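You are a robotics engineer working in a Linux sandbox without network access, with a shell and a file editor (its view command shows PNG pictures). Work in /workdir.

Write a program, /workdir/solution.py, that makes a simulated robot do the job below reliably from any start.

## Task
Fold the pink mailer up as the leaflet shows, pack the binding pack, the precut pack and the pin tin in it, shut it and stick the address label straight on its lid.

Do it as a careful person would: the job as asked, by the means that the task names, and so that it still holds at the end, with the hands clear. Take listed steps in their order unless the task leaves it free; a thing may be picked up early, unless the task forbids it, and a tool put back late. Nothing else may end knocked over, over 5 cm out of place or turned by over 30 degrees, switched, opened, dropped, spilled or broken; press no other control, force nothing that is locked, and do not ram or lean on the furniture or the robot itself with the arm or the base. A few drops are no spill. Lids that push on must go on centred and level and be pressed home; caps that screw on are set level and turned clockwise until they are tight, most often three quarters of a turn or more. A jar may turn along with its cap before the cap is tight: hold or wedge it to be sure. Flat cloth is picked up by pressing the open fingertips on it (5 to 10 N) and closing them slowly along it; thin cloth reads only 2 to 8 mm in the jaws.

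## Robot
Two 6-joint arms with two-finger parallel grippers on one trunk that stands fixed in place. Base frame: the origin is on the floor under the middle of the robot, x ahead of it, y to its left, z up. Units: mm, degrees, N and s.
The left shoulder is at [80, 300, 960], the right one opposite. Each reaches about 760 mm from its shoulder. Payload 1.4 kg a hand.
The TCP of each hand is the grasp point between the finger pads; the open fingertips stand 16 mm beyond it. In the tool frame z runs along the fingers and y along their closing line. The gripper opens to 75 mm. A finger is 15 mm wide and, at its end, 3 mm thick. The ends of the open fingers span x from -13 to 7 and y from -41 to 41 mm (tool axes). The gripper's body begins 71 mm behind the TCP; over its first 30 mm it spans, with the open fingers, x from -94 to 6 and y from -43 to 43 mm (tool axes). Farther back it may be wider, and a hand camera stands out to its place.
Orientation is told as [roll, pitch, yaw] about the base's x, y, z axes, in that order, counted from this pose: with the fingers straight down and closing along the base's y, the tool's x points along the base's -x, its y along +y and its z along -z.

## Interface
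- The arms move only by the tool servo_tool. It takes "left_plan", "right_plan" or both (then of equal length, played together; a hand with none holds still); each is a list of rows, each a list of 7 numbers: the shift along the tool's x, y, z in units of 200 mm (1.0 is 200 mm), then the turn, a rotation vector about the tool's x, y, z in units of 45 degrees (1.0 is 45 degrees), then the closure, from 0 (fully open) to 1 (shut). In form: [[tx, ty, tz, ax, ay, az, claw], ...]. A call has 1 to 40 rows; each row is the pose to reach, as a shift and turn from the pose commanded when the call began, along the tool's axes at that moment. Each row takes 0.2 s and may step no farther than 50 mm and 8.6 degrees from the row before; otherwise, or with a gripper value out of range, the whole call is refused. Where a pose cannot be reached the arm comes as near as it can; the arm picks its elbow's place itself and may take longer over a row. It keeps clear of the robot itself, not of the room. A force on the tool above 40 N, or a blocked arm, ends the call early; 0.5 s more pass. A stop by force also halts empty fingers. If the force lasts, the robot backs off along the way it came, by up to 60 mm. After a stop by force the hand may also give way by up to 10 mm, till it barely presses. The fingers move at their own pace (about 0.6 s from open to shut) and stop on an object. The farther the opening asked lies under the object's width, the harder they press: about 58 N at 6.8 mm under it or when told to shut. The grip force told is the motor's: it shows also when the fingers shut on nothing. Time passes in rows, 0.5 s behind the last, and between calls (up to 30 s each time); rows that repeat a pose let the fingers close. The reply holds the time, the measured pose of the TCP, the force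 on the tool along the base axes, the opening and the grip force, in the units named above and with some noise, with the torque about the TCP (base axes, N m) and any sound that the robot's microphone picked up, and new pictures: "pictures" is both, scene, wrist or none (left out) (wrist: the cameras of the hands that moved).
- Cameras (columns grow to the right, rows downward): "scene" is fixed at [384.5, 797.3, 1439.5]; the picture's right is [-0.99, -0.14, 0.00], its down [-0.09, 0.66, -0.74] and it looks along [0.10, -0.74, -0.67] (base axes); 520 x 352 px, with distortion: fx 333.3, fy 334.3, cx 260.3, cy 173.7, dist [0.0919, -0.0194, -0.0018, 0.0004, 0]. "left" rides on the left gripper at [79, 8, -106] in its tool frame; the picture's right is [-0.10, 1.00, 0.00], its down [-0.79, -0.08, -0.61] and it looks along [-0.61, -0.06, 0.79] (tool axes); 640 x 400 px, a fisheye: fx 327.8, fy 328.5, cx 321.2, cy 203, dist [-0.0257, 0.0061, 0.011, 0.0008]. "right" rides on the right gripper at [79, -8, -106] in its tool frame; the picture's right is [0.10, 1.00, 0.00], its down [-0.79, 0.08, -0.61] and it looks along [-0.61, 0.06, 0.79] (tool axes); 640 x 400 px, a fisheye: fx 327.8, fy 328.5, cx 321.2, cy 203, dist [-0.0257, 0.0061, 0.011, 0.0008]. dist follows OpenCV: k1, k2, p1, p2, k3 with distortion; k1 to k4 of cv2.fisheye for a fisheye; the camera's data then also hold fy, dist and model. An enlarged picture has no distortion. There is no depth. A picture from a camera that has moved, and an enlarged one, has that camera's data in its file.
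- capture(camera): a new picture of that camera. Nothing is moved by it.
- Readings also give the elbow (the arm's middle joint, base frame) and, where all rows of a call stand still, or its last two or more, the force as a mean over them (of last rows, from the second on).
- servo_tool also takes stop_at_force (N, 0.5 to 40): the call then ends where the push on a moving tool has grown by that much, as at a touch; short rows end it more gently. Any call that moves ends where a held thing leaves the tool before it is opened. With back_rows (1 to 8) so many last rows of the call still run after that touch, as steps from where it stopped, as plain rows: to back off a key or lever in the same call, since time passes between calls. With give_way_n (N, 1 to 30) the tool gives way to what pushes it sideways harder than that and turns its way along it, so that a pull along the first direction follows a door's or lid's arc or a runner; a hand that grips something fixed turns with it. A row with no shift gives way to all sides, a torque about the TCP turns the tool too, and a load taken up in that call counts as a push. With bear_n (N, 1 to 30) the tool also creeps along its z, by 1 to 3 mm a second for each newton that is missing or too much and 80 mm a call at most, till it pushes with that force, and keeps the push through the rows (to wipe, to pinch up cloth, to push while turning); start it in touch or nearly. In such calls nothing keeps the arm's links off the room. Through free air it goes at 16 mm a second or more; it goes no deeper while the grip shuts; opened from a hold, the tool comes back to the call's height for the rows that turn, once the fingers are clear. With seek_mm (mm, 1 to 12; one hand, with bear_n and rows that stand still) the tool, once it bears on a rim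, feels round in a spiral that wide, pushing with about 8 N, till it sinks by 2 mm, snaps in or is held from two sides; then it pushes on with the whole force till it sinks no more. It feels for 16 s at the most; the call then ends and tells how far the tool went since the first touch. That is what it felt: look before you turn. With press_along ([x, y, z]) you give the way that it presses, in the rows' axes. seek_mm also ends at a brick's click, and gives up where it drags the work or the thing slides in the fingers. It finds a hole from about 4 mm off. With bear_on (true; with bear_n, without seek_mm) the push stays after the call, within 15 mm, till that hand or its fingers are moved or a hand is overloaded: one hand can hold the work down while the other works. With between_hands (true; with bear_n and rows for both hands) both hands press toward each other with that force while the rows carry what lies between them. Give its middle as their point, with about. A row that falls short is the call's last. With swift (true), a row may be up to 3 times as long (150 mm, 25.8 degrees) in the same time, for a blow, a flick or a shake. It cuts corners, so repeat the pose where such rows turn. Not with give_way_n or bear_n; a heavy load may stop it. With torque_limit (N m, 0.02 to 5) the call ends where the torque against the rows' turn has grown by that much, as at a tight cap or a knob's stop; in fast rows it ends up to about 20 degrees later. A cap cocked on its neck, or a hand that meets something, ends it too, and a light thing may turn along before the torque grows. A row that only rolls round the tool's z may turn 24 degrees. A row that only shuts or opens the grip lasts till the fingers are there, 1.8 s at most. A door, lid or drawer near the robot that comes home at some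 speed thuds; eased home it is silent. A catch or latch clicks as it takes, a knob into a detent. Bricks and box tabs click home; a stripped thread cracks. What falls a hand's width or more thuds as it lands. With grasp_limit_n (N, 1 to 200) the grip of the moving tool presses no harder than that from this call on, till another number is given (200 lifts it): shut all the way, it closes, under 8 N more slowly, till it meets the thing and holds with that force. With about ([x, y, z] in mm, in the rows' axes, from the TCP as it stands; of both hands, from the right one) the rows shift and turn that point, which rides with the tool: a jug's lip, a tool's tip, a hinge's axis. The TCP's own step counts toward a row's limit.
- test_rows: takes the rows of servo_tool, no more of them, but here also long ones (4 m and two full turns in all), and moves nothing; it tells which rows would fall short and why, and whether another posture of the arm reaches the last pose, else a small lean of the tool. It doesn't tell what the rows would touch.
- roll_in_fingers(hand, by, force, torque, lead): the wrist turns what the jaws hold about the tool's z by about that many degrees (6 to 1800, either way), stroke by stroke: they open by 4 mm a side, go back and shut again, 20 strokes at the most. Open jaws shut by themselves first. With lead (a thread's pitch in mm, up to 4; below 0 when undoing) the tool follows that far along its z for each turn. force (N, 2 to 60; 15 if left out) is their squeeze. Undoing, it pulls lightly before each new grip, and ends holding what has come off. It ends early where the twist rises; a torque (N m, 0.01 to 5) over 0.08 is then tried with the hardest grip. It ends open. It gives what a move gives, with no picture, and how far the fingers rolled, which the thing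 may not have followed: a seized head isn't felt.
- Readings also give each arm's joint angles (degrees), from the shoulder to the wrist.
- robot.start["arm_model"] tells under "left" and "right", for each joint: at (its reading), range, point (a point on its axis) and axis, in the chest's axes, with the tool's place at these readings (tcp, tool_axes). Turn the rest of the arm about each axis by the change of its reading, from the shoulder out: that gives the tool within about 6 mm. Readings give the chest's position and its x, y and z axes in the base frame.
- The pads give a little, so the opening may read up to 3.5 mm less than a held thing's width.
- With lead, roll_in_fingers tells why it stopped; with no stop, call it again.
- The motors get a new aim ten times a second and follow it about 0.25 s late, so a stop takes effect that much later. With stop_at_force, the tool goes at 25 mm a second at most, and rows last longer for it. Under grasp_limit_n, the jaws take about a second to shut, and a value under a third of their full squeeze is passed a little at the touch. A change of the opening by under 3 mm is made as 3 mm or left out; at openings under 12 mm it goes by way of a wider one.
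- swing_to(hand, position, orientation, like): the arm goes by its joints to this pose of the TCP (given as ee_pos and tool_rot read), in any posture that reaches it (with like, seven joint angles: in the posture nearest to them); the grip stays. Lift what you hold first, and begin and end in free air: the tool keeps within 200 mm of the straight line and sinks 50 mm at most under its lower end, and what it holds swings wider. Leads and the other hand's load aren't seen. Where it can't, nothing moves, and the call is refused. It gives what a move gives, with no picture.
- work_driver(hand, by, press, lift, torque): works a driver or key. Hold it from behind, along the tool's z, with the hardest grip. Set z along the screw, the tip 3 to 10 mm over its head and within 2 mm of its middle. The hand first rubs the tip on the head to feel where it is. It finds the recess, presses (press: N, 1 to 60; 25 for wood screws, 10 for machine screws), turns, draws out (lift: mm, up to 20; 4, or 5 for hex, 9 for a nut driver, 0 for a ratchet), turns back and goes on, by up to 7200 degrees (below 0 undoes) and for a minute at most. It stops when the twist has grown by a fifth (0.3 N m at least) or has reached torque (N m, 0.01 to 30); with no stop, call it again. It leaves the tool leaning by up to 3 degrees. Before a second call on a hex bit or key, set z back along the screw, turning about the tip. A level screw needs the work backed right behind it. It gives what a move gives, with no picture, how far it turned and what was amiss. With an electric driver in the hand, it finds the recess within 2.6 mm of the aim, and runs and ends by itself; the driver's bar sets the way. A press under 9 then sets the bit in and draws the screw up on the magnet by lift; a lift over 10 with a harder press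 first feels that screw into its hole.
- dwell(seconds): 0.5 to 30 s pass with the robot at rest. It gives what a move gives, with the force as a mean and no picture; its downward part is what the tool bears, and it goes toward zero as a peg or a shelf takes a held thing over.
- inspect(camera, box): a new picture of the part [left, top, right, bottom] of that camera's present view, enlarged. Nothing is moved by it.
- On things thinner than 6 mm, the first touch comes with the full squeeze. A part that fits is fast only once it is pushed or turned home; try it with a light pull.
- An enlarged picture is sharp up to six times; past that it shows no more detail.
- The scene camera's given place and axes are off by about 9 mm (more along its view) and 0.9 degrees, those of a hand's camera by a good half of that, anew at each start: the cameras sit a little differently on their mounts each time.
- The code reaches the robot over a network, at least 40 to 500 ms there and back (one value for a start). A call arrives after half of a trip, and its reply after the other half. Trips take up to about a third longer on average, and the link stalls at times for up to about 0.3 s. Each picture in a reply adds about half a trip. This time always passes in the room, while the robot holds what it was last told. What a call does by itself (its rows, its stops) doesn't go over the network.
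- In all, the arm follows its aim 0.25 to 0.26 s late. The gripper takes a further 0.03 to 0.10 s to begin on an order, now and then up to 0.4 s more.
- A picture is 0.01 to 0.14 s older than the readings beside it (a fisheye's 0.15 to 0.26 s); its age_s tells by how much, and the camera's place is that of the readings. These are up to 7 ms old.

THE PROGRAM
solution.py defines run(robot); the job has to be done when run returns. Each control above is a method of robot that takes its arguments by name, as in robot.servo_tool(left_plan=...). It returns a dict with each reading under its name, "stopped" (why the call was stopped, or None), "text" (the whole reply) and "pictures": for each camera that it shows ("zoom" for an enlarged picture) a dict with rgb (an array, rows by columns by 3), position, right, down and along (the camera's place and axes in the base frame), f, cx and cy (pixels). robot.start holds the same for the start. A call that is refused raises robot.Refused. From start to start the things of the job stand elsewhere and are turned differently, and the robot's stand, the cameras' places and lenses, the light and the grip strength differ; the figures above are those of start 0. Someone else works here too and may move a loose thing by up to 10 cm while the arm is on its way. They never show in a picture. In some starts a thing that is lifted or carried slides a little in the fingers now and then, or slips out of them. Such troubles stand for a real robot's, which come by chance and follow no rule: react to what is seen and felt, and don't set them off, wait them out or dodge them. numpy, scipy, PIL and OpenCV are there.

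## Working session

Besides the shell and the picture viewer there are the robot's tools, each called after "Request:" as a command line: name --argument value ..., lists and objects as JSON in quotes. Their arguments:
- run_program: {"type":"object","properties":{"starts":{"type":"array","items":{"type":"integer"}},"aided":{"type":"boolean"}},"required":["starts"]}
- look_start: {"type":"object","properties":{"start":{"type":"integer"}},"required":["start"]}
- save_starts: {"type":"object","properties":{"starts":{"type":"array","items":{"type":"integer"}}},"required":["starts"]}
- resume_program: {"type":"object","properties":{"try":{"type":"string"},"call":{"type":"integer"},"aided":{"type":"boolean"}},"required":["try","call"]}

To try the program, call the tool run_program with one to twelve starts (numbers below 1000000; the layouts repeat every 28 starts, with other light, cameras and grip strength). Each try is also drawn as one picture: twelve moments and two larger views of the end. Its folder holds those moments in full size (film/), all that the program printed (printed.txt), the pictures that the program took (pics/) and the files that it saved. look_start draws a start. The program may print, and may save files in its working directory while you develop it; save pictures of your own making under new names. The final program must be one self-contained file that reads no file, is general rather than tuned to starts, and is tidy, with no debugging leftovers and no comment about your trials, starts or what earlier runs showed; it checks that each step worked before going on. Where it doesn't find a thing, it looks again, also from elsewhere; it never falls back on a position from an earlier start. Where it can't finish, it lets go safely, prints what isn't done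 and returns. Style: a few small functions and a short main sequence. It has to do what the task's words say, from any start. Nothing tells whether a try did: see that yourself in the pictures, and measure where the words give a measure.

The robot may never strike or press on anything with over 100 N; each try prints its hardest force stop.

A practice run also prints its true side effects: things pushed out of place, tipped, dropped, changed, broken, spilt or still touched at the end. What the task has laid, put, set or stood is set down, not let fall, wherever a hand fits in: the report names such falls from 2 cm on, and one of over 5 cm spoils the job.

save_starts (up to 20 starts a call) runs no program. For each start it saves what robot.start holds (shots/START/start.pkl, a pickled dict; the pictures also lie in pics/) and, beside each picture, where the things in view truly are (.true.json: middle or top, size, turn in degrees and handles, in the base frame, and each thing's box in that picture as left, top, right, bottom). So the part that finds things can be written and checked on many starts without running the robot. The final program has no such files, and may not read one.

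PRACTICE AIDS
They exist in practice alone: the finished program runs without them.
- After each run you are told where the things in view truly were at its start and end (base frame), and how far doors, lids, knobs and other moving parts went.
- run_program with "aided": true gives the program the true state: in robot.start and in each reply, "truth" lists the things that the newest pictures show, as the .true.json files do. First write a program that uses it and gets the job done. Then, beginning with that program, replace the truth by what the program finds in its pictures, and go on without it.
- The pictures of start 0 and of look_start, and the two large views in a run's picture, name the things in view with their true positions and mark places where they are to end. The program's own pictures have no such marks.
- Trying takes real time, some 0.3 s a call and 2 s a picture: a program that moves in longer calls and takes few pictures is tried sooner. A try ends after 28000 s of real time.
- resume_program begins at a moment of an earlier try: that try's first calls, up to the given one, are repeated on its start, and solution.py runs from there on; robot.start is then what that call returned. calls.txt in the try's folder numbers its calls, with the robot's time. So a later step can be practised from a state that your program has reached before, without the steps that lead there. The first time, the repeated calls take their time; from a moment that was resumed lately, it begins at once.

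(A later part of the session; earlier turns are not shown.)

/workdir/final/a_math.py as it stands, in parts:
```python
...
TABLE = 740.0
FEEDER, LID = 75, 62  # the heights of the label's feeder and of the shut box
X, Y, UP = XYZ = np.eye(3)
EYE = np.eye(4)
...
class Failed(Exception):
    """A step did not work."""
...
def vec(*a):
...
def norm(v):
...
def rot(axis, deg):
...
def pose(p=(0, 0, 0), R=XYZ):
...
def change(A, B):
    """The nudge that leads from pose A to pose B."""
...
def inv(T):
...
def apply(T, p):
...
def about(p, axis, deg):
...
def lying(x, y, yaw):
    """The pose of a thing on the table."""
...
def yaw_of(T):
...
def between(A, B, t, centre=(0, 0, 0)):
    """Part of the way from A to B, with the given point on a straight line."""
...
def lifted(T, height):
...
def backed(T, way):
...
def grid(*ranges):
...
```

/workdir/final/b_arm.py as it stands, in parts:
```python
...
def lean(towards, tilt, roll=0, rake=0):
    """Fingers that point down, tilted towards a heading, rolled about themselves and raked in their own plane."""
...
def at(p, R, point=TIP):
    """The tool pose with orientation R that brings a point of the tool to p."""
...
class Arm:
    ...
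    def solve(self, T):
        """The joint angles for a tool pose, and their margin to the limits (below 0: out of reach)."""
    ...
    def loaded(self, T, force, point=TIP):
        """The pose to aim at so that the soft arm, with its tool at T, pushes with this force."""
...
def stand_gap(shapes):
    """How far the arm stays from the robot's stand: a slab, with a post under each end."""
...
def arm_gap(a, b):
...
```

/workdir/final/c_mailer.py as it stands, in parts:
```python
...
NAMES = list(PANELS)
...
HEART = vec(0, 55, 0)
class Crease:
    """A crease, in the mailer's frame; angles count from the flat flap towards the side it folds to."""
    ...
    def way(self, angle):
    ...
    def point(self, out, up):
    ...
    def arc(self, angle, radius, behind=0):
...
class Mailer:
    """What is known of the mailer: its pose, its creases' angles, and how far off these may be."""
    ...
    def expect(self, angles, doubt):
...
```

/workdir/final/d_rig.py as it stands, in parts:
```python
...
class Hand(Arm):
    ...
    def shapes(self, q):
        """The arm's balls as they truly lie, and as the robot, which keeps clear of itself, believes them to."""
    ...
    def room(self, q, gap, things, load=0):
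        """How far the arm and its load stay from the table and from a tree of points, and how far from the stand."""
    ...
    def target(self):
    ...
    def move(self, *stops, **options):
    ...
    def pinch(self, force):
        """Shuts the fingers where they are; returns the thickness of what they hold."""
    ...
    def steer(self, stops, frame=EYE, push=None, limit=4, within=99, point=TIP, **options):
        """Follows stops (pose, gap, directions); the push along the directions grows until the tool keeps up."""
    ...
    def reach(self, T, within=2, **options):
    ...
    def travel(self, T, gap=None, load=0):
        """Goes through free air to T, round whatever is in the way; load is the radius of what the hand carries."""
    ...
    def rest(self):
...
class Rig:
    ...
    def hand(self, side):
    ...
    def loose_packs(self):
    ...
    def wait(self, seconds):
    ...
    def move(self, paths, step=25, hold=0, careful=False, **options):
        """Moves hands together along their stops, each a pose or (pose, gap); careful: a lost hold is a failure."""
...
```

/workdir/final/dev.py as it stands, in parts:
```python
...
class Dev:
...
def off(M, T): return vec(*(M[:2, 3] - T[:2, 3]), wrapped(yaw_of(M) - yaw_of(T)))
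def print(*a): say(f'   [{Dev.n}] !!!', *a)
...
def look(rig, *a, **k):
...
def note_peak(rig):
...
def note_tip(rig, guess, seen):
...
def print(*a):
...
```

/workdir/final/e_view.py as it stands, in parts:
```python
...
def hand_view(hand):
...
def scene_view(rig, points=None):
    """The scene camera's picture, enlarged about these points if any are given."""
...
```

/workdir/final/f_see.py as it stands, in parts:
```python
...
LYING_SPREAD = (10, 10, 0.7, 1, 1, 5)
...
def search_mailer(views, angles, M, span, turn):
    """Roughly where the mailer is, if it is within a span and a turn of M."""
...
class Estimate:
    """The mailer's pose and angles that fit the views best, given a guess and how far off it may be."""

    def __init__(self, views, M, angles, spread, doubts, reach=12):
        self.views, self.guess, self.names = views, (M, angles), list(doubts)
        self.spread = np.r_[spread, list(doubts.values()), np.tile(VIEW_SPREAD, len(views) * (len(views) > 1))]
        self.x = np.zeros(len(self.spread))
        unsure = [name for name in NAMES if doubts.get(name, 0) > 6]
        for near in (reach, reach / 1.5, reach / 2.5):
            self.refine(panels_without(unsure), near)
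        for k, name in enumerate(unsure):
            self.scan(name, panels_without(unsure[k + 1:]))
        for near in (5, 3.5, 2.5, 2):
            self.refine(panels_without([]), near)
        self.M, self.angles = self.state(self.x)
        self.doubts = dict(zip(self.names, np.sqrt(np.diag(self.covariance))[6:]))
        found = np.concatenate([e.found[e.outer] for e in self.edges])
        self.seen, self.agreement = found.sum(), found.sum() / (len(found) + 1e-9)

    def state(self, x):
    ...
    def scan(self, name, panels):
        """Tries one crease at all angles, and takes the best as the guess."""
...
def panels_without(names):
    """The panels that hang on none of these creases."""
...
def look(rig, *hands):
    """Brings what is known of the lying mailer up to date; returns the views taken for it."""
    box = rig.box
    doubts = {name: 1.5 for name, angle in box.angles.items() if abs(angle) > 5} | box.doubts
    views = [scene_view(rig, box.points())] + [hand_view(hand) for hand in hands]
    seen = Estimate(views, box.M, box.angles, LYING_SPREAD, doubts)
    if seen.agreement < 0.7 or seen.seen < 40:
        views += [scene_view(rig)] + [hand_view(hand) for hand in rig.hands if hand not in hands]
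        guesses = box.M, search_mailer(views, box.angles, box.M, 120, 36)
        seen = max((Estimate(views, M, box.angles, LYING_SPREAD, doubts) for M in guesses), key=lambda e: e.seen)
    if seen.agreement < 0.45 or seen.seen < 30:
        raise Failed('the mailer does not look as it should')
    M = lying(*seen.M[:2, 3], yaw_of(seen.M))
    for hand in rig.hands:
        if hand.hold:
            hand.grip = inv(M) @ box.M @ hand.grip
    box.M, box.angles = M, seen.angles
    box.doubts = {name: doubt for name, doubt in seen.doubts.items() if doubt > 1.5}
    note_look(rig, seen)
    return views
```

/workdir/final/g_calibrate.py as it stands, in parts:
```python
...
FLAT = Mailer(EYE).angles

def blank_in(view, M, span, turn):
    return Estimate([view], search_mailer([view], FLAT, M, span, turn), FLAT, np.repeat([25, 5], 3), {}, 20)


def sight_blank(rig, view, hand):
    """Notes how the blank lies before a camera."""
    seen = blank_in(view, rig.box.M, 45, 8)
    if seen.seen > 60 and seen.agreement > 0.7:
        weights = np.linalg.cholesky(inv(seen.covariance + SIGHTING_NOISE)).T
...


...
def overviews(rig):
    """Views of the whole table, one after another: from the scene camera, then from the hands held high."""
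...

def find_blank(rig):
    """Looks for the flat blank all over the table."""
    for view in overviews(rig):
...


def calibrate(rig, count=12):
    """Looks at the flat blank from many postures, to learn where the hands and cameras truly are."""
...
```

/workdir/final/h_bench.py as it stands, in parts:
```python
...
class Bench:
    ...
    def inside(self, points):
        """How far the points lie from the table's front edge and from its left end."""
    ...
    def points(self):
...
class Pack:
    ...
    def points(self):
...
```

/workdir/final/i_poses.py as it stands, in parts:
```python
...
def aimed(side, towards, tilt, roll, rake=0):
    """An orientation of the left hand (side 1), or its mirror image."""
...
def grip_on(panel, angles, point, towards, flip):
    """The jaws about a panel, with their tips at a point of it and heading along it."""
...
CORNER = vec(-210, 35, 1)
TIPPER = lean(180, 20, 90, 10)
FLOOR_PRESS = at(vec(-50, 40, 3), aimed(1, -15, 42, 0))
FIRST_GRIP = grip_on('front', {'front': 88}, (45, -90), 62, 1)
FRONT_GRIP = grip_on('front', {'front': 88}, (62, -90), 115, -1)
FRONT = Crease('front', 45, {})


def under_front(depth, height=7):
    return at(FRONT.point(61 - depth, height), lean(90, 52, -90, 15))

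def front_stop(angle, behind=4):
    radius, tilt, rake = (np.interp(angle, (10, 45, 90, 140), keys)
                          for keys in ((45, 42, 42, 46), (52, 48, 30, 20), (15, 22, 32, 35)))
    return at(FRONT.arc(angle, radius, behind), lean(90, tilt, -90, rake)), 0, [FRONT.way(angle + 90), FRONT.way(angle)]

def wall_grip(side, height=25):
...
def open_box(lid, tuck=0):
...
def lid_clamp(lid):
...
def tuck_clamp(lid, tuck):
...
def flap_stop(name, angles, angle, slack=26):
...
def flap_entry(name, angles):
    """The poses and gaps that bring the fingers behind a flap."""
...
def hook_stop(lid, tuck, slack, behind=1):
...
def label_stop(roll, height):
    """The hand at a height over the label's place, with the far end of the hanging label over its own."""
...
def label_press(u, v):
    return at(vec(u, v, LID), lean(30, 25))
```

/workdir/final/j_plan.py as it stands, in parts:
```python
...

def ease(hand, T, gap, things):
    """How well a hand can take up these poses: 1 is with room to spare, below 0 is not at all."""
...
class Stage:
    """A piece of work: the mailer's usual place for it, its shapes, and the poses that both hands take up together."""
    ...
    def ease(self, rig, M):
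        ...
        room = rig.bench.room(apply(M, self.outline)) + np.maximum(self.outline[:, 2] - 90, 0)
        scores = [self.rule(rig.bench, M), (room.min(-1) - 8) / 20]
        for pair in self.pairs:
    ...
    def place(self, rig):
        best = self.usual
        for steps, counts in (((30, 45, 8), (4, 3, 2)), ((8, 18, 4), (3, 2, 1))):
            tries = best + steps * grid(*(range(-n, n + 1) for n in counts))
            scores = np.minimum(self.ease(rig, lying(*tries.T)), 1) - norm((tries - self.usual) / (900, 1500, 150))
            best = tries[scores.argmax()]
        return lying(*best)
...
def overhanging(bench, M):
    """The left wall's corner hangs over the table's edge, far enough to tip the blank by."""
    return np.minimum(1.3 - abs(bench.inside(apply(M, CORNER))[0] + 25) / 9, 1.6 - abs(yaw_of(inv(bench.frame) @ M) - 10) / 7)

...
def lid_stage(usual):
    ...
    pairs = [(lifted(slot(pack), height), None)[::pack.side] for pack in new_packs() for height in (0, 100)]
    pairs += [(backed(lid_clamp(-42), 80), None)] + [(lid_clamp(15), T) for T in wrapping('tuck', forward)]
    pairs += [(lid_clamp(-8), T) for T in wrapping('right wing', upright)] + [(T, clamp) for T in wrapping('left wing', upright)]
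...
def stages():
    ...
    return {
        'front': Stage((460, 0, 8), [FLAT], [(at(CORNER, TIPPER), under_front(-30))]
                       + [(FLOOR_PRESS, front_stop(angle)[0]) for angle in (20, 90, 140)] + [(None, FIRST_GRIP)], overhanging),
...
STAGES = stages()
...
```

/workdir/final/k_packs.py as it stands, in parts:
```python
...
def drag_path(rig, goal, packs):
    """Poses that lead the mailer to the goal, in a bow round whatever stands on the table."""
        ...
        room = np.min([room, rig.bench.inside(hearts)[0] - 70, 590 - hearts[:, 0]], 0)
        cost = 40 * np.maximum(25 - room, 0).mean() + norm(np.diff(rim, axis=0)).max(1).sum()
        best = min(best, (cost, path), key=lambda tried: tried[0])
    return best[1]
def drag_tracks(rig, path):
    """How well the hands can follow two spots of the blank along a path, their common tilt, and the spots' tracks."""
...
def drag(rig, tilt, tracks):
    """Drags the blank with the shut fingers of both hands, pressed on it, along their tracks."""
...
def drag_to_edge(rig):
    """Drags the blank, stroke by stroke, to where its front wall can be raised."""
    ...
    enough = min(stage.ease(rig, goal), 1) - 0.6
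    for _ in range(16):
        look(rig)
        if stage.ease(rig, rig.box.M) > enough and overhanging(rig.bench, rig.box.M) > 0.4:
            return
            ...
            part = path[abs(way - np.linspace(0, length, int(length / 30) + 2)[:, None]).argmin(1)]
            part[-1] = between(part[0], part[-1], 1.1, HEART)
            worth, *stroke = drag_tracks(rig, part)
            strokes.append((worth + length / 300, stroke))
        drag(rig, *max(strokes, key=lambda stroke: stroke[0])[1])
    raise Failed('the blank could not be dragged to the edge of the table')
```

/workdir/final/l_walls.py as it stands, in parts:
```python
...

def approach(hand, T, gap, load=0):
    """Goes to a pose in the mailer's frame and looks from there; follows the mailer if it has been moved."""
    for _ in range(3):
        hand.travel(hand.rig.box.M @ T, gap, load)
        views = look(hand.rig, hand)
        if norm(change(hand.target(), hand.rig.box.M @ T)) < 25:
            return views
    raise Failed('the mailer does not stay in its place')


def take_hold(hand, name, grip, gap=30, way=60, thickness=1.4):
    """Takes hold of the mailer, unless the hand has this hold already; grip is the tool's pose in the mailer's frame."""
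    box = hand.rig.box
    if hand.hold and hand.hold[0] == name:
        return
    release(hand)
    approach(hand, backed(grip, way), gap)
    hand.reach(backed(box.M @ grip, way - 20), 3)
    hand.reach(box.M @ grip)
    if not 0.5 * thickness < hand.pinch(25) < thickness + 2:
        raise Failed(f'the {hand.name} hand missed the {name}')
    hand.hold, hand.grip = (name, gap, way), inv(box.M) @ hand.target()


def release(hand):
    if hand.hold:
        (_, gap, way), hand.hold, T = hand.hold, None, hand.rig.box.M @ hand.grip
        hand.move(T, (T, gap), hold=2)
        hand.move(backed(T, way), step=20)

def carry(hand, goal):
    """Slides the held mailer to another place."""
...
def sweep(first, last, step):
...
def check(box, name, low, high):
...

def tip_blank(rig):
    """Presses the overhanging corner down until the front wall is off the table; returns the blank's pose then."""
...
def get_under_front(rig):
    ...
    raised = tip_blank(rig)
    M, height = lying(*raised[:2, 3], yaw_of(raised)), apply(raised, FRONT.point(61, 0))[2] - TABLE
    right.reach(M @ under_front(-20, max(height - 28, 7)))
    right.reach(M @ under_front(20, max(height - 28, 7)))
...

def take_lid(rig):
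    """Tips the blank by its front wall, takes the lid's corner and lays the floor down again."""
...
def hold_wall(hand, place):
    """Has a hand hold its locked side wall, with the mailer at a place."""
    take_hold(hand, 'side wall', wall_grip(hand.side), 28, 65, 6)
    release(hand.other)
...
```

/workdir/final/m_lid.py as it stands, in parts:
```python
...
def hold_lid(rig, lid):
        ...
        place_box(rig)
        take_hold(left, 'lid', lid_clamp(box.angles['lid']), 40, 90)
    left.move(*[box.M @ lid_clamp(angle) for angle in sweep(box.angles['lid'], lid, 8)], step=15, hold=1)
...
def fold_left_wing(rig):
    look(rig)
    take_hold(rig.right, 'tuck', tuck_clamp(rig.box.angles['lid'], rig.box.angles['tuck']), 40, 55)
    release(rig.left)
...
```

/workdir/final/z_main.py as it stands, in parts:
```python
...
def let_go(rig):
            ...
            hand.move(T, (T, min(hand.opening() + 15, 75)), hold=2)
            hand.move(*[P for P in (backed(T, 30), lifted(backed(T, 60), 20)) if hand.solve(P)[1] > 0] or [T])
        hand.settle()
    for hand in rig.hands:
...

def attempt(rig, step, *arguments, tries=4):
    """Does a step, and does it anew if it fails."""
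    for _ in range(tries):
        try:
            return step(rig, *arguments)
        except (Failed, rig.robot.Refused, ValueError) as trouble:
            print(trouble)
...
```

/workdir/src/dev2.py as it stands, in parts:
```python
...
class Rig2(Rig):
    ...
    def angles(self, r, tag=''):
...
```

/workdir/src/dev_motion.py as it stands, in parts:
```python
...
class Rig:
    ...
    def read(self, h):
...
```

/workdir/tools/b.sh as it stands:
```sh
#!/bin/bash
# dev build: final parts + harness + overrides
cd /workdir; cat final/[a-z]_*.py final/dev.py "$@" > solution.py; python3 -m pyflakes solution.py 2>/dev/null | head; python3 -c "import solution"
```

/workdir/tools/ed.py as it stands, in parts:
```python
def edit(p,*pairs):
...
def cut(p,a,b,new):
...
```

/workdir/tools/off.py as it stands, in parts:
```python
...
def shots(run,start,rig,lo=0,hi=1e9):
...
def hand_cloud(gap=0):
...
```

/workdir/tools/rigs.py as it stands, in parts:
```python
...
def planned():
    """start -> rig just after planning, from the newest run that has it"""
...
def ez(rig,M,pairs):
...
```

```bash
cd /workdir && cat > /tmp/q4.py <<'EOF'
exec(open('/workdir/tools/rigs.py').read())
R=planned()
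def place(r,y,yaw=13):
    M=r.bench.frame@pose((0,y,0),rot(UP,yaw)); d=r.bench.inside(apply(M,CORNER))[0]
    return r.bench.frame@pose((-25-d,y,0),rot(UP,yaw))
cases=[(R[s],place(R[s],y)) for s,y in ((1,-20),(14,100),(19,65),(25,20))]
def fs(u,angle,rake):
    C=Crease('front',u,{}); radius,tilt=(np.interp(angle,(10,45,90,140),k) for k in ((45,42,42,46),(52,48,30,20)))
    return at(C.arc(angle,radius,4),lean(90,tilt,-90,rake))
cloud=hand_cloud(50)
res=[]
for uR,rake in ((-40,32),(-40,15),(-40,0)):
  RS=[[r.right.shapes(r.right.solve(M@fs(uR,a,rake if a>100 else 32))[0]) for a in (90,145)] for r,M in cases]
  rm=min(r.right.solve(M@fs(uR,145,rake))[1] for r,M in cases)
  G=grid((-40,-15,10,35),np.arange(-150,1,15),(25,35,42,50),(-90,-45,0,45,90),(-20,0,20))
  T=at(np.c_[G[:,0],np.full(len(G),42),np.full(len(G),3)],lean(*G[:,1:].T))
  low=apply(T,hand_cloud(0)[hand_cloud(0)[:,2]<-20])[...,2].min(1)
  sc=[]
  for (r,M),rs in zip(cases,RS):
    q,m=r.left.solve(M@T); sh=r.left.shapes(q)
    sc.append([m,stand_gap(sh),np.min([arm_gap(sh,x) for x in rs],0)])
  sc=np.array(sc).min(0)
  w=np.min([sc[0]/12,(sc[1]-30)/20,sc[2]/25,low/15],0)
  print('R',uR,rake,'margin',rm)
  for u in (-40,-15,10,35):
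    k=np.flatnonzero(G[:,0]==u); 
    for j in k[np.argsort(-w[k])[:3]]: print('  ',G[j],np.int32(sc[:,j]),int(low[j]))
EOF
python3 /tmp/q4.py
```

```text
R -40 32 margin 37.36765908470028
   [-40 -60  35  45 -20] [26 69 52] 33
   [-40 -30  25  45 -20] [31 70 49] 35
   [-40 -75  42  45 -20] [23 81 47] 29
   [-15 -75  25  90   0] [37 83 59] 33
   [-15 -45  35  45 -20] [29 80 59] 33
   [-15 -30  35  45 -20] [42 73 58] 33
   [ 10 -75  25  90   0] [26 98 55] 33
   [ 10 -30  35  45 -20] [31 98 56] 33
   [ 10 -60  25  45   0] [30 89 57] 33
   [ 35 -45  25  45   0] [ 27 100  58] 33
   [ 35 -30  42  45 -20] [ 35 102  63] 29
   [  35 -105   25   90   20] [ 30 100  80] 29
R -40 15 margin 24.413618752909287
   [-40 -15  25  45 -20] [38 72 48] 35
   [ -40 -105   35   90    0] [24 79 55] 28
   [-40 -30  25  45 -20] [31 70 45] 35
   [-15 -75  25  90   0] [37 83 59] 33
   [-15 -60  25  90   0] [37 83 56] 33
   [-15 -45  35  45 -20] [29 80 55] 33
   [ 10 -75  25  90   0] [26 98 63] 33
   [ 10 -30  35  45 -20] [31 98 59] 33
   [ 10 -30  42  45 -20] [46 85 62] 29
   [ 35 -45  25  45   0] [ 27 100  52] 33
   [ 35 -30  42  45 -20] [ 35 102  66] 29
   [ 35 -90  25  90  20] [ 40 101  61] 29
R -40 0 margin -9.221616096536934
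   [-40   0  25  45 -20] [21 79 45] 35
   [-40 -90  25  90   0] [34 65 49] 33
   [-40 -15  25  45 -20] [38 72 44] 35
   [-15 -60  25  90   0] [37 83 55] 33
   [-15 -75  25  90   0] [37 83 54] 33
   [-15 -30  35  45 -20] [42 73 48] 33
   [ 10 -60  25  90   0] [ 40 106  54] 33
   [ 10 -75  25  90   0] [26 98 53] 33
   [ 10 -30  42  45 -20] [46 85 54] 29
   [ 35 -15  42  45 -20] [ 45 108  52] 29
   [ 35 -30  42  45 -20] [ 35 102  55] 29
   [ 35 -90  25  90  20] [ 40 101  50] 29
```

```bash
cd /workdir && cat tools/ed.py && cat > /tmp/e1.py <<'EOF'
exec(open('/workdir/tools/ed.py').read())
edit('final/i_poses.py',
'''TIPPER = lean(180, 20, 90, 10)
FLOOR_PRESS = at(vec(-50, 40, 3), aimed(1, -15, 42, 0))
FIRST_GRIP = grip_on('front', {'front': 88}, (45, -90), 62, 1)
FRONT_GRIP = grip_on('front', {'front': 88}, (62, -90), 115, -1)
FRONT = Crease('front', 45, {})
''','''FLOOR_PRESS = at(vec(-30, 40, 2), lean(-75, 25, 90))
FIRST_GRIP = grip_on('front', {'front': 88}, (-40, -90), 70, 1)
FRONT_GRIP = grip_on('front', {'front': 88}, (62, -90), 115, -1)
FRONT = Crease('front', -40, {})
''',
'lean(90, 52, -90, 15))','lean(90, 52, -90, 30))',
'''    radius, tilt, rake = (np.interp(angle, (10, 45, 90, 140), keys)
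                          for keys in ((45, 42, 42, 46), (52, 48, 30, 20), (15, 22, 32, 35)))
    return at(FRONT.arc(angle, radius, behind), lean(90, tilt, -90, rake)), 0,''',
'''    radius, tilt = (np.interp(angle, (10, 45, 90, 140), keys) for keys in ((45, 42, 42, 46), (52, 48, 30, 20)))
    return at(FRONT.arc(angle, radius, behind), lean(90, tilt, -90, 30)), 0,''')
edit('final/j_plan.py',
'''        scores = [self.rule(rig.bench, M), (room.min(-1) - 8) / 20]''',
'''        scores = [self.rule(rig.bench, M), (room.min(-1) - 8) / 20 - (room < 8).sum(-1) / 10]''',
'''        for steps, counts in (((30, 45, 8), (4, 3, 2)), ((8, 18, 4), (3, 2, 1))):
            tries = best + steps * grid(*(range(-n, n + 1) for n in counts))
            scores = np.minimum(self.ease(rig, lying(*tries.T)), 1) - norm((tries - self.usual) / (900, 1500, 150))
            best = tries[scores.argmax()]''',
'''        for steps, counts in (((14, 40, 8), (8, 4, 2)), ((4, 14, 3), (2, 2, 2))):
            tries = best + steps * grid(*(range(-n, n + 1) for n in counts))
            scores = np.concatenate([self.ease(rig, lying(*part.T)) for part in np.array_split(tries, 4)])
            best = tries[(np.minimum(scores, 1.2) - norm((tries - self.usual) / (900, 1500, 150))).argmax()]''',
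'''    return np.minimum(1.3 - abs(bench.inside(apply(M, CORNER))[0] + 25) / 9, 1.6 - abs(yaw_of(inv(bench.frame) @ M) - 10) / 7)''',
'''    return np.minimum(1.4 - abs(bench.inside(apply(M, CORNER))[0] + 24) / 7, 1.6 - abs(yaw_of(inv(bench.frame) @ M) - 13) / 5)''',
'''Stage((460, 0, 8), [FLAT], [(at(CORNER, TIPPER), under_front(-30))]''','''Stage((460, 20, 13), [FLAT], [(None, under_front(-45, 30)), (None, under_front(-20))]''')
edit('final/k_packs.py',
'''        cost = 40 * np.maximum(25 - room, 0).mean() + norm(np.diff(rim, axis=0)).max(1).sum()
        best = min(best, (cost, path), key=lambda tried: tried[0])''',
'''        way = np.r_[0, norm(np.diff(rim, axis=0)).max(1).cumsum()]
        wanted = np.minimum(np.minimum(room[0] + 0.15 * way, room[-1] + 0.15 * (way[-1] - way)), 25)
        best = min(best, (way[-1] + 40 * np.maximum(wanted - room, 0).mean(), path), key=lambda tried: tried[0])''',
'''    for _ in range(16):
        look(rig)
        if stage.ease(rig, rig.box.M) > enough and overhanging(rig.bench, rig.box.M) > 0.4:''',
'''    for count in range(10):
        look(rig)
        if stage.ease(rig, rig.box.M) > enough - count / 30 and overhanging(rig.bench, rig.box.M) > 0.4:''',
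'''            part[-1] = between(part[0], part[-1], 1.1, HEART)
            worth, *stroke = drag_tracks(rig, part)
            strokes.append((worth + length / 300, stroke))
        drag(rig, *max(strokes, key=lambda stroke: stroke[0])[1])
''','''            worth, *stroke = drag_tracks(rig, np.array([*part[:-1], between(part[0], part[-1], 1.1, HEART)]))
            strokes.append((worth + length / 300, stroke, part[-1]))
        _, stroke, end = max(strokes, key=lambda option: option[0])
        drag(rig, *stroke)
        rig.box.M = end
''')
cut('final/l_walls.py','def approach(','def release(','''def approach(hand, T, gap, load=0):
    """Goes to a pose in the mailer's frame and looks from there; follows the mailer if it has been moved."""
    for _ in range(3):
        hand.travel(hand.rig.box.M @ T, gap, load)
        views = look(hand.rig, hand)
        if norm(change(hand.target(), hand.rig.box.M @ T)) < 25:
            return views
    raise Failed('the mailer does not stay in its place')


def holds(hand, name):
    return hand.hold is not None and hand.hold[0] == name


def take_hold(hand, name, grip, gap=30, way=60, thickness=1.4):
    """Takes hold of the mailer; grip gives the tool's pose in the mailer's frame for the creases' angles."""
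    box = hand.rig.box
    if holds(hand, name):
        return
    release(hand)
    approach(hand, backed(grip(box.angles), way), gap)
    hand.reach(backed(box.M @ grip(box.angles), way - 20), 3)
    hand.reach(box.M @ grip(box.angles))
    if not 0.5 * thickness < hand.pinch(25) < thickness + 2:
        raise Failed(f'the {hand.name} hand missed the {name}')
    hand.hold, hand.grip = (name, gap, way), inv(box.M) @ hand.target()


''')
cut('final/l_walls.py','def tip_blank(','def take_lid(','''def tipping(rig):
    """Where the left hand presses on the overhanging corner, and the attitude that keeps it clear of the stand."""
    corner = apply(inv(rig.bench.frame) @ rig.box.M, CORNER)
    corner[0] = max(corner[0], -20)
    corner, attitudes = apply(rig.bench.frame, corner), lean(*grid(range(180, 226, 15), (10, 20, 30), (60, 75, 90)).T)
    scores = np.min([ease(rig.left, at(corner + height * UP, attitudes), 0, rig.things()) for height in (40, -20)], 0)
    return corner, attitudes[(np.minimum(scores, 1.5) - attitudes[:, 2, 2]).argmax()]


def tip_blank(rig, corner, attitude):
    """Presses the overhanging corner down until the front wall is off the table; returns the blank's pose then."""
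    left, M, push = rig.left, rig.box.M, None
    sagging = {'left outer': -6, 'left top': -11, 'left inner': -11}
    left.reach(at(corner + 8 * UP, attitude))
    for first, last in ((0, 32), (37, 44)):
        turns = rig.bench.frame @ pose(R=rot(Y, -sweep(first, last, 9))) @ inv(rig.bench.frame)
        push = left.steer([(at(p, attitude), 0, XYZ) for p in apply(turns, corner)], push=push, limit=5, within=2.5, hold=1)
        guesses = [M @ pose(-7 * X) @ about(220 * X, Y, roll) @ about(290 * Y, X, -pitch) for roll in (1, 3) for pitch in (2, 5)]
        views = [scene_view(rig, rig.box.points()), hand_view(rig.right)]
        seen = max((Estimate(views, guess, rig.box.angles | sagging, (10, 10, 10, 4, 4, 4), dict.fromkeys(sagging, 4), 20)
                    for guess in guesses), key=lambda e: e.seen)
        note_tip(rig, M, seen)
        if seen.agreement > 0.45 and apply(seen.M, FRONT.point(61, 0))[2] > TABLE + (16 if first else 24):
            return seen.M
    raise Failed('the blank did not tip')


def get_under_front(rig):
    """Slips the right hand's fingers under the front wall while the left hand tips the blank."""
    left, right, box = rig.left, rig.right, rig.box
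    drag_to_edge(rig)
    left.rest()
    right.travel(box.M @ under_front(-45, 30), 0)
    left.travel(lifted(at(*tipping(rig)), 40), 0)
    look(rig, left, right)
    if overhanging(rig.bench, box.M) < 0:
        raise Failed('the blank has been moved')
    corner, attitude = tipping(rig)
    raised = tip_blank(rig, corner, attitude)
    M, height = lying(*raised[:2, 3], yaw_of(raised)), apply(raised, FRONT.point(61, 0))[2] - TABLE
    right.reach(M @ under_front(-20))
    right.reach(M @ under_front(20))
    right.reach(M @ under_front(20, 18))
    left.move(at(corner, attitude), at(corner + 50 * UP, attitude), step=5)
    box.M = between(box.M, M, 0.5)
    box.expect({'front': 20}, 8)


def fold_front(rig):
    left, right, box = rig.left, rig.right, rig.box
    look(rig)
    if box.angles['front'] < 13:
        get_under_front(rig)
    else:
        start = front_stop(box.angles['front'], min(0.4 * box.angles['front'], 25))[0]
        approach(right, pose((0, -45, 15)) @ start, 0)
        right.move(box.M @ pose(-30 * Y) @ start, box.M @ start, step=10)
    left.travel(lifted(box.M @ FLOOR_PRESS, 60), 0)
    left.move(box.M @ FLOOR_PRESS, left.loaded(box.M @ FLOOR_PRESS, -22 * UP), step=10, hold=1)
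    look(rig, left, right)
    check(box, 'front', 10, 100)
    stops = [front_stop(angle) for angle in sweep(box.angles['front'], 142, 13)]
    box.expect({'front': 45}, 20)
    right.steer(stops, box.M, limit=8, within=5)
    note_peak(rig)
    rig.wait(30)
    right.move(*[box.M @ front_stop(angle)[0] for angle in sweep(130, 70, 12)], box.M @ front_stop(70, 25)[0], step=15)
    left.move(box.M @ FLOOR_PRESS, lifted(box.M @ FLOOR_PRESS, 90), step=15)
    box.expect({'front': 82}, 8)
    look(rig, left, right)
    check(box, 'front', 68, 100)
    left.rest()


def take_front(rig, name, grip):
    """Takes hold of the front wall as it leans, and sets it upright."""
    right, box = rig.right, rig.box

    def leaning(angles):
        return about(FRONT.origin, X, 88 - angles['front']) @ grip

    if not holds(right, name):
        release(right)
        box.expect({'front': min(box.angles['front'], 84)}, 7)
        take_hold(right, name, leaning)
        right.grip = about(FRONT.origin, X, box.angles['front'] - 88) @ right.grip
        right.move(box.M @ right.grip)
    box.expect({'front': 88}, 3)


def hold_front(rig, place):
    """Has the right hand hold the front wall, with the mailer at one of its places."""
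    right, things = rig.right, rig.things(rig.box)
    if not right.hold and ease(right, rig.box.M @ FRONT_GRIP, 30, things) < 0.8:
        path = drag_path(rig, place, rig.loose_packs())
        take_front(rig, 'middle of the front wall', FIRST_GRIP)
        carry(right, path[np.minimum(*(ease(right, path @ grip, 30, things) for grip in (FIRST_GRIP, FRONT_GRIP))).argmax()])
    take_front(rig, 'front wall', FRONT_GRIP)
    carry(right, place)


''')
edit('final/l_walls.py',"take_hold(hand, 'side wall', wall_grip(hand.side), 28, 65, 6)","take_hold(hand, 'side wall', lambda angles: wall_grip(hand.side), 28, 65, 6)",
"    M, height = lying(*raised[:2, 3], yaw_of(raised)), apply(raised, FRONT.point(61, 0))[2] - TABLE\n","    M = lying(*raised[:2, 3], yaw_of(raised))\n")
edit('final/m_lid.py',"take_hold(left, 'lid', lid_clamp(box.angles['lid']), 40, 90)","take_hold(left, 'lid', lambda angles: lid_clamp(angles['lid']), 40, 90)",
"take_hold(rig.right, 'tuck', tuck_clamp(rig.box.angles['lid'], rig.box.angles['tuck']), 40, 55)","take_hold(rig.right, 'tuck', lambda angles: tuck_clamp(angles['lid'], angles['tuck']), 40, 55)")
EOF
python3 /tmp/e1.py && tools/b.sh exp/f0.py && cat > /tmp/q5.py <<'EOF'
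exec(open('/workdir/tools/rigs.py').read())
R=planned()
print(abs(about(FRONT.origin, X, 88 - 70) @ FRONT_GRIP-grip_on('front', {'front': 70}, (62, -90), 115, -1)).max())
for s,r in R.items():
    t=time.process_time(); r.places={n:g.place(r) for n,g in STAGES.items()}; t=time.process_time()-t
    print(s,f'{t:.1f}s',[(k,np.int32([*M[:2,3],yaw_of(M)]).tolist(),round(float(STAGES[k].ease(r,M)),1)) for k,M in r.places.items()])
    r.box.M=r.places['front']; c,A=tipping(r); print('   tip',np.degrees(np.arccos(-A[2,2])).round(),ez(r,EYE,[(at(c+h*UP,A),r.box.M@under_front(-20)) for h in (40,-20)]), ez(r,r.box.M,STAGES['front'].pairs))
    path=drag_path(r,r.places['back'],[]); th=r.things(r.box)
    e=[ease(r.right,path@g,30,th) for g in (FIRST_GRIP,FRONT_GRIP)]; print('   grips',e[0][::3].round(1),e[1][::3].round(1))
    print('   lid',ez(r,r.places['lid'],STAGES['lid'].pairs))
EOF
python3 /tmp/q5.py
```

```text
def edit(p,*pairs):
    p='/workdir/final/'+p; s=open(p).read()
    for a,b in zip(pairs[::2],pairs[1::2]):
        assert s.count(a)==1,(p,a,s.count(a))
        s=s.replace(a,b)
    open(p,'w').write(s)
def cut(p,a,b,new):
    p='/workdir/final/'+p; s=open(p).read()
    i=s.index(a); j=s.index(b,i+1) if b else len(s)
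    open(p,'w').write(s[:i]+new+s[j:])
1 [223, 254] [(224, 'scene'), (243, 'right'), (247, 'right'), (252, 'right')]
4 [110, 141] [(111, 'scene'), (130, 'right'), (134, 'right'), (139, 'right')]
5 [108, 139] [(109, 'scene'), (128, 'right'), (132, 'right'), (137, 'right')]
10 [113, 144] [(114, 'scene'), (133, 'right'), (137, 'right'), (142, 'right')]
14 [107, 138] [(108, 'scene'), (127, 'right'), (131, 'right'), (136, 'right')]
20 [114, 145] [(115, 'scene'), (134, 'right'), (138, 'right'), (143, 'right')]
22 [110, 141] [(111, 'scene'), (130, 'right'), (134, 'right'), (139, 'right')]
25 [108, 139] [(109, 'scene'), (128, 'right'), (132, 'right'), (137, 'right')]Traceback (most recent call last):
  File "/tmp/e1.py", line 2, in <module>
    edit('final/i_poses.py',
    ~~~~^^^^^^^^^^^^^^^^^^^^
    '''TIPPER = lean(180, 20, 90, 10)
    ^^^^^^^^^^^^^^^^^^^^^^^^^^^^^^^^^
    ...<13 lines>...
    '''    radius, tilt = (np.interp(angle, (10, 45, 90, 140), keys) for keys in ((45, 42, 42, 46), (52, 48, 30, 20)))
    ^^^^^^^^^^^^^^^^^^^^^^^^^^^^^^^^^^^^^^^^^^^^^^^^^^^^^^^^^^^^^^^^^^^^^^^^^^^^^^^^^^^^^^^^^^^^^^^^^^^^^^^^^^^^^^^^^^
        return at(FRONT.arc(angle, radius, behind), lean(90, tilt, -90, 30)), 0,''')
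        ^^^^^^^^^^^^^^^^^^^^^^^^^^^^^^^^^^^^^^^^^^^^^^^^^^^^^^^^^^^^^^^^^^^^^^^^^^^^
  File "<string>", line 2, in edit
FileNotFoundError: [Errno 2] No such file or directory: '/workdir/final/final/i_poses.py'
```

```bash
cd /workdir && sed -i "s#'final/#'#" /tmp/e1.py && python3 /tmp/e1.py && tools/b.sh exp/f0.py; cat > /tmp/q5.py <<'EOF'
exec(open('/workdir/tools/rigs.py').read())
R=planned()
print(abs(about(FRONT.origin, X, 88 - 70) @ FRONT_GRIP-grip_on('front', {'front': 70}, (62, -90), 115, -1)).max())
for s,r in R.items():
    t=time.process_time(); r.places={n:g.place(r) for n,g in STAGES.items()}; t=time.process_time()-t
    print(s,f'{t:.1f}s',[(k,np.int32([*M[:2,3],yaw_of(M)]).tolist(),round(float(STAGES[k].ease(r,M)),1)) for k,M in r.places.items()])
    r.box.M=r.places['front']; c,A=tipping(r); print('   tip',np.degrees(np.arccos(-A[2,2])).round(),ez(r,EYE,[(at(c+h*UP,A),r.box.M@under_front(-20)) for h in (40,-20)]), ez(r,r.box.M,STAGES['front'].pairs))
    path=drag_path(r,r.places['back'],[]); th=r.things(r.box)
    e=[ease(r.right,path@g,30,th) for g in (FIRST_GRIP,FRONT_GRIP)]; print('   grips',e[0][::3].round(1),e[1][::3].round(1))
    print('   lid',ez(r,r.places['lid'],STAGES['lid'].pairs).replace('/99',''))
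EOF
python3 /tmp/q5.py
```

```text
1.4210854715202004e-14
1 4.4s [('front', [390, 20, 13], 1.3), ('back', [367, 64, -62], 1.2), ('left', [450, 50, -72], 2.4), ('right', [442, -8, -104], 1.2), ('lid', [421, -14, -74], 0.7)]
   tip 30.0 l36/24 r37/79 g107 | l45/24 r37/79 g74 r36/83 | r37/79 | l49/71 r35/70 g133 | l49/71 r38/56 g99 | l49/71 r45/45 g60 | r63/63
   grips [ 3.2  2.2  1.5  1.1  0.8  0.9  1.2  0.4 -0.7] [-4.5 -3.7 -2.8 -1.9 -0.8  0.3  1.5  2.8  4.2]
   lid r55 | r43 | l33 | l23 | l43 | l31 | l9 | l27 r13 g202 | l27 r17 g131 | l27 r34 g84 | l27 r10/92/t16 g232 | l27 r11 g192 | l27 r14 g117 | l31 r39 g183 | l34 r39 g150 | l31 r39 g82 | r9 | l47 r37/41 g13 | l47 r34/23 g34 | l47 r11/45 g43 | l47 r9/38 g54
4 4.4s [('front', [492, -112, 13], 1.2), ('back', [405, 10, -62], 1.5), ('left', [450, 50, -72], 2.6), ('right', [450, -20, -104], 2.6), ('lid', [425, -40, -77], 0.8)]
   tip 30.0 l15/97 r30/99 g146 | l17/88 r30/99 g133 r29/99 | r30/99 | l34/99 r32/99 g136 | l34/99 r55/99 g101 | l34/99 r56/99 g63 | r67/99
   grips [6.4 6.5 5.8 5.  4.3 4.  3.  1.6 0.2] [-6.1 -5.2 -4.3 -3.4 -2.3 -1.2  0.1  1.5  3. ]
   lid r60 | r47 | l23 | l13 | l33 | l22 | l8 | l31 r14 g203 | l31 r21 g133 | l31 r39 g88 | l26 r11/92 g233 | l26 r10 g193 | l26 r13 g119 | l31 r39 g183 | l37 r39 g150 | l36 r39 g82 | r13 | l37 r35/44 g20 | l37 r31/25 g39 | l37 r12/44 g45 | l37 r10/38 g57
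14 4.4s [('front', [436, 152, 16], 1.3), ('back', [385, 22, -62], 1.4), ('left', [450, 50, -72], 1.7), ('right', [442, 86, -101], 1.2), ('lid', [405, -66, -79], 0.2)]
   tip 10.0 l48/36 r47/99 g118 | l49/36 r47/99 g104 r44/99 | r47/99 | l52/99 r52/99 g136 | l52/99 r72/99 g101 | l52/99 r55/96 g63 | r24/99
   grips [2.4 3.4 3.6 2.9 2.4 2.3 2.3 1.2 0.1] [-7.2 -5.2 -3.2 -1.9 -1.  -0.   1.   2.   3.2]
   lid r67 | r48 | l21/97 | l12 | l31 | l20 | l9 | l27 r16 g203 | l27 r22 g133 | l27 r40 g88 | l28 r5 g233 | l28 r9/t7 g193 | l28 r11/t15 g119 | l33 r34 g183 | l34 r34 g150 | l32 r34 g78 | r23 | l36 r29/27 g5 | l36 r26/10 g22 | l36 r12/36 g37 | l36 r10/23 g57
19 4.5s [('front', [498, 74, 13], 1.0), ('back', [415, 130, -49], 1.3), ('left', [416, 50, -72], 1.3), ('right', [450, -20, -104], 1.4), ('lid', [417, -40, -77], 0.9)]
   tip 10.0 l36/56 r42/99/t16 g134 | l46/55 r42/99/t16 g114 r39/99 | r42/99/t16 | l68/99 r46/99/t16 g136 | l68/99 r69/99 g101 | l68/99 r58/99 g63 | r28/99
   grips [2.8 4.1 4.3 3.5 2.9 2.3 2.  1.8 0.6] [-7.2 -5.1 -3.2 -2.2 -1.4 -0.3  0.7  1.7  2.1]
   lid r63 | r44 | l26 | l16 | l36 | l25 | l9 | l31 r12 g203 | l31 r18 g133 | l31 r36 g88 | l27 r10/95 g233 | l27 r11 g193 | l27 r13 g119 | l32 r38 g183 | l38 r38 g149 | l35 r38 g80 | r16 | l40 r34/37 g20 | l40 r31/19 g39 | l40 r12/42 g44 | l40 r10/35 g57
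20 4.4s [('front', [436, 72, 16], 1.2), ('back', [405, 10, -62], 1.2), ('left', [450, 50, -72], 2.6), ('right', [450, 20, -104], 1.2), ('lid', [405, 12, -72], 0.4)]
   tip 10.0 l47/37 r44/99 g120 | l58/36 r44/99 g103 r41/99 | r44/99 | l53/99 r49/99 g130 | l53/99 r58/99 g94 | l53/99 r66/96 g56 | r51/99
   grips [5.1 4.7 3.8 3.3 2.9 2.9 2.3 1.1 0. ] [-4.8 -3.7 -2.9 -2.  -1.1 -0.2  0.9  2.   3.2]
   lid r52 | r40 | l48 | l37 | l57 | l38 | l4 | l20 r11 g203 | l20 r16 g131 | l20 r33 g88 | l22 r14/97/t16 g233 | l22 r14 g193 | l22 r18 g119 | l25 r42 g183 | l28 r42 g149 | l24 r42 g77 | r7 | l61 r41/27 g11 | l61 r37/11 g30 | l61 r8/42 g33 | l61 r6/33 g55
25 4.4s [('front', [534, 20, 13], 1.3), ('back', [447, 36, -57], 1.1), ('left', [450, 50, -72], 2.4), ('right', [450, -20, -104], 2.2), ('lid', [425, -40, -77], 0.4)]
   tip 10.0 l30/97 r38/99 g134 | l39/97 r38/99 g114 r37/99 | r38/99 | l44/99 r42/99 g134 | l44/99 r64/99 g96 | l44/99 r57/99 g57 | r28/99
   grips [2.8 4.4 5.8 5.1 4.5 4.1 3.2 2.2 1.2] [-7.6 -5.2 -3.7 -2.9 -2.  -1.   0.1  1.1  2.2]
   lid r61 | r48 | l23 | l13 | l33 | l22 | l4 | l29 r15 g203 | l29 r22 g133 | l29 r40 g88 | l22 r12/94 g233 | l22 r12 g193 | l22 r15 g119 | l27 r37 g183 | l33 r37 g150 | l33 r37 g82 | r14 | l37 r35/44 g20 | l37 r32/25 g39 | l37 r13/44 g44 | l37 r12/38 g57
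```

```bash
cd /workdir && cat > /tmp/q6.py <<'EOF'
exec(open('/workdir/tools/rigs.py').read())
R=planned()
for s in (1,14,20,25):
    r=R[s]; M=r.places['lid']; print(s,np.int32([*M[:2,3],yaw_of(M)]))
    for lid,way in ((-55,90),(-42,90),(-30,90),(-42,0),(15,0)):
        q,m=r.left.solve(M@backed(lid_clamp(lid),way)); print('  clamp',lid,way,np.int32(q),int(m))
    up=open_box(-8,70)
    for T in (flap_entry('right wing',up)[0][0],flap_stop('right wing',up,0)[0],lifted(hook_stop(-8,70,18)[0],25),flap_entry('tuck',open_box(15))[0][0],pose((0,-22,LID))@label_stop(-90,13)):
        q,m=r.right.solve(M@T); print('  R',np.int32(q),int(m))
G=grid(np.arange(-90,91,15),(15,25,35,45),(-90,-45,0,45,90),(-20,0,20))
T=at(vec(0,25,LID),lean(*G.T)); sc=[]
for s in (1,14,20,25):
    r=R[s]; M=r.places['lid']; q,m=r.left.solve(M@T); sh=r.left.shapes(q)
    m=np.minimum(m,r.left.solve(M@pose((-18,-57,0))@T)[1]); m=np.minimum(m,r.left.solve(M@backed(T,130))[1])
    sc.append([m,stand_gap(sh),np.min([arm_gap(sh,r.right.shapes(r.right.solve(M@pose((0,0,LID))@label_stop(roll,13))[0])) for roll in (90,-90)],0)])
sc=np.array(sc).min(0); w=np.min([sc[0]/12,sc[1]/20,sc[2]/25],0)
for j in np.argsort(-w)[:12]: print(G[j],np.int32(sc[:,j]))
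EOF
python3 /tmp/q6.py
```

```text
1 [417 -13 -73]
  clamp -55 90 [ -5  52  91  25   7 -23] 6
  clamp -42 90 [ -5  44 103  11   9 -25] 8
  clamp -30 90 [ -4  36 113   0  12 -27] 11
  clamp -42 0 [  6  48 109 -37  17  13] 17
  clamp 15 0 [ 15  32 139 -61  36 -30] 24
  R [ -2  67  46  78  14 -94] 7
  R [  2  57  66  50  14 -76] 11
  R [ 33  41  50  69  76 -73] 9
  R [ 18  38  56  75  62 -88] 13
  R [ 47  26 156 -58 115 106] 10
14 [419 -67 -81]
  clamp -55 90 [  2  61  74  29   7 -18] 4
  clamp -42 90 [  3  52  87  15  10 -21] 7
  clamp -30 90 [  4  44  98   3  12 -25] 10
  clamp -42 0 [ 14  55  93 -26  17  12] 14
  clamp 15 0 [ 21  37 126 -53  35 -32] 32
  R [-11  58  64  72  14 -97] 9
  R [ -6  50  80  45  14 -78] 9
  R [ 27  31  66  61  77 -72] 22
  R [ 11  28  72  68  63 -87] 15
  R [ 44  25 162 -61 120 110] 9
20 [411   5 -73]
  clamp -55 90 [ -8  57  83  49   7 -43] 2
  clamp -42 90 [ -7  46  98  29   9 -40] 4
  clamp -30 90 [ -7  37 110  13  11 -39] 6
  clamp -42 0 [  4  47 111 -33  15   9] 11
  clamp 15 0 [ 12  31 141 -61  34 -32] 21
  R [  0  61  57  65  14 -86] 14
  R [  4  54  74  38  14 -67] 14
  R [ 35  43  46  70  77 -71] 7
  R [ 20  38  56  74  63 -85] 10
  R [ 51  26 153 -54 118 109] 6
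25 [425 -40 -77]
  clamp -55 90 [ -1  58  81  26   7 -19] 0
  clamp -42 90 [  0  49  93  13   9 -22] 3
  clamp -30 90 [  0  42 104   1  12 -25] 6
  clamp -42 0 [ 10  53  99 -31  17  13] 11
  clamp 15 0 [ 17  36 131 -57  35 -31] 28
  R [ -6  64  53  76  14 -95] 11
  R [ -1  56  71  48  14 -77] 11
  R [ 29  38  56  66  76 -73] 14
  R [ 14  35  62  72  62 -88] 15
  R [ 45  26 158 -59 116 108] 11
[ 30  25  90 -20] [ 26 105  38]
[ 45  15  90 -20] [ 23 107  38]
[-45  45  90  20] [20 99 37]
[ 45  25  90 -20] [ 24 116  36]
[-30  45  45  20] [ 24 111  36]
[-15  45  45   0] [ 26 106  36]
[-30  35  45  20] [ 35 112  35]
[-15  45   0  20] [ 19 116  35]
[-15  35   0  20] [ 30 117  35]
[-15  25   0  20] [ 39 115  35]
[-15  45   0   0] [ 39 115  35]
[-30  25  45  20] [ 35 113  35]
```

```bash
cd /workdir && cat > /tmp/e2.py <<'EOF'
exec(open('/workdir/tools/ed.py').read())
edit('i_poses.py',"lean(30, 25))","lean(-15, 25, 0, 20))")
edit('j_plan.py',"((4, 14, 3), (2, 2, 2))):","((4, 14, 3), (2, 2, 2))) * 2:","backed(lid_clamp(-42), 80)","backed(lid_clamp(-42), 30)")
edit('f_see.py',
"def __init__(self, views, M, angles, spread, doubts, reach=12):","def __init__(self, views, M, angles, spread, doubts, reach=12, suspects=()):",
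'''            self.scan(name, panels_without(unsure[k + 1:]))
''','''            self.scan(name, panels_without(unsure[k + 1:]))
        for name in suspects:
            self.scan(name, panels_without([]))
''',
'''    if seen.agreement < 0.45 or seen.seen < 30:
''','''    if seen.agreement < 0.8:
        anew = Estimate(views, lying(*seen.M[:2, 3], yaw_of(seen.M)), seen.angles, LYING_SPREAD,
                        dict.fromkeys(box.angles, 3), suspects=NAMES[1:])
        seen = anew if anew.seen > 1.1 * seen.seen and anew.agreement > seen.agreement + 0.08 else seen
    if seen.agreement < 0.45 or seen.seen < 30:
''')
edit('g_calibrate.py',
'''def blank_in(view, M, span, turn):
    return Estimate([view], search_mailer([view], FLAT, M, span, turn), FLAT, np.repeat([25, 5], 3), {}, 20)
''','''def mailer_in(view, angles, M, span, turn):
    return Estimate([view], search_mailer([view], angles, M, span, turn), angles, np.repeat([25, 5], 3), {}, 20)
''',
"seen = blank_in(view, rig.box.M, 45, 8)","seen = mailer_in(view, FLAT, rig.box.M, 45, 8)",
'''        find_blank(rig)
''','''        rig.box = None
        rig.box = Mailer(find_mailer(rig, FLAT, 0.75))
''')
cut('g_calibrate.py','def find_blank(','def calibrate(','''def find_mailer(rig, angles, agreement):
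    """Looks for the mailer all over the table; returns its pose."""
    for view in overviews(rig):
        seen = max((mailer_in(view, angles, lying(440, 40, yaw), 280, 20) for yaw in range(0, 360, 45)),
                   key=lambda e: e.seen * e.agreement ** 2)
        if seen.seen > 160 * agreement and seen.agreement > agreement:
            heart = apply(seen.M, HEART)
            heart += (heart - view.T[:3, 3]) * (heart[2] - TABLE) / (view.T[2, 3] - heart[2])
            return lying(*heart[:2], yaw_of(seen.M)) @ pose(-HEART)
    raise Failed('the mailer was not found')


''')
edit('z_main.py',
'''            hand.move(*[P for P in (backed(T, 30), lifted(backed(T, 60), 20)) if hand.solve(P)[1] > 0] or [T])
''','''            hand.move(*[P for P in (backed(T, 30), lifted(backed(T, 60), 20)) if ease(hand, P, 0, NOTHING) > 0.3] or [T])
''',
'''def attempt(rig, step, *arguments, tries=4):
    """Does a step, and does it anew if it fails."""
    for _ in range(tries):
        try:
            return step(rig, *arguments)
''','''def look_anew(rig):
    """Finds out how the mailer lies after a mishap."""
    try:
        look(rig)
    except Failed:
        rig.box.M = find_mailer(rig, rig.box.angles, 0.55)
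        look(rig)


def attempt(rig, step, *arguments, tries=4):
    """Does a step, and does it anew if it fails."""
    for count in range(tries):
        try:
            if count and rig.bench:
                look_anew(rig)
            return step(rig, *arguments)
''')
edit('j_plan.py','''def ease(hand, T, gap, things):''','''NOTHING = cKDTree([(0, 0, 0)])


def ease(hand, T, gap, things):''')
EOF
python3 /tmp/e2.py; tools/b.sh exp/f0.py; cat > /tmp/q7.py <<'EOF'
exec(open('/workdir/tools/off.py').read())
rig=state(67,4,316)[0]; Dev.rig=rig
V=[(n,c,v) for n,c,v,r in shots(67,4,rig,335,348)]
print([(n,c) for n,c,v in V])
for views in ([v for n,c,v in V if n<=343],[v for n,c,v in V if n>343]):
    M=lying(485,64,14); A=rig.box.angles|{'front':72}
    seen=Estimate(views,M,A,LYING_SPREAD,{'front':1.5}); t=time.process_time()
    anew=Estimate(views, lying(*seen.M[:2, 3], yaw_of(seen.M)), seen.angles, LYING_SPREAD,dict.fromkeys(A, 3), suspects=NAMES[1:])
    print(seen.seen,seen.agreement,anew.seen,anew.agreement,{k:round(v) for k,v in anew.angles.items() if abs(v)>2},time.process_time()-t)
EOF
python3 /tmp/q7.py
```

```text
[(338, 'scene'), (340, 'right'), (341, 'scene'), (343, 'left'), (346, 'scene'), (348, 'right')]
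484 0.7004341533998547 612 0.9066666666653235 {'front': 45} 3.6705900610000004
305 0.7109557109540537 380 0.9178743961330487 {'front': 45, 'tuck': 2} 1.9518907600000004
```

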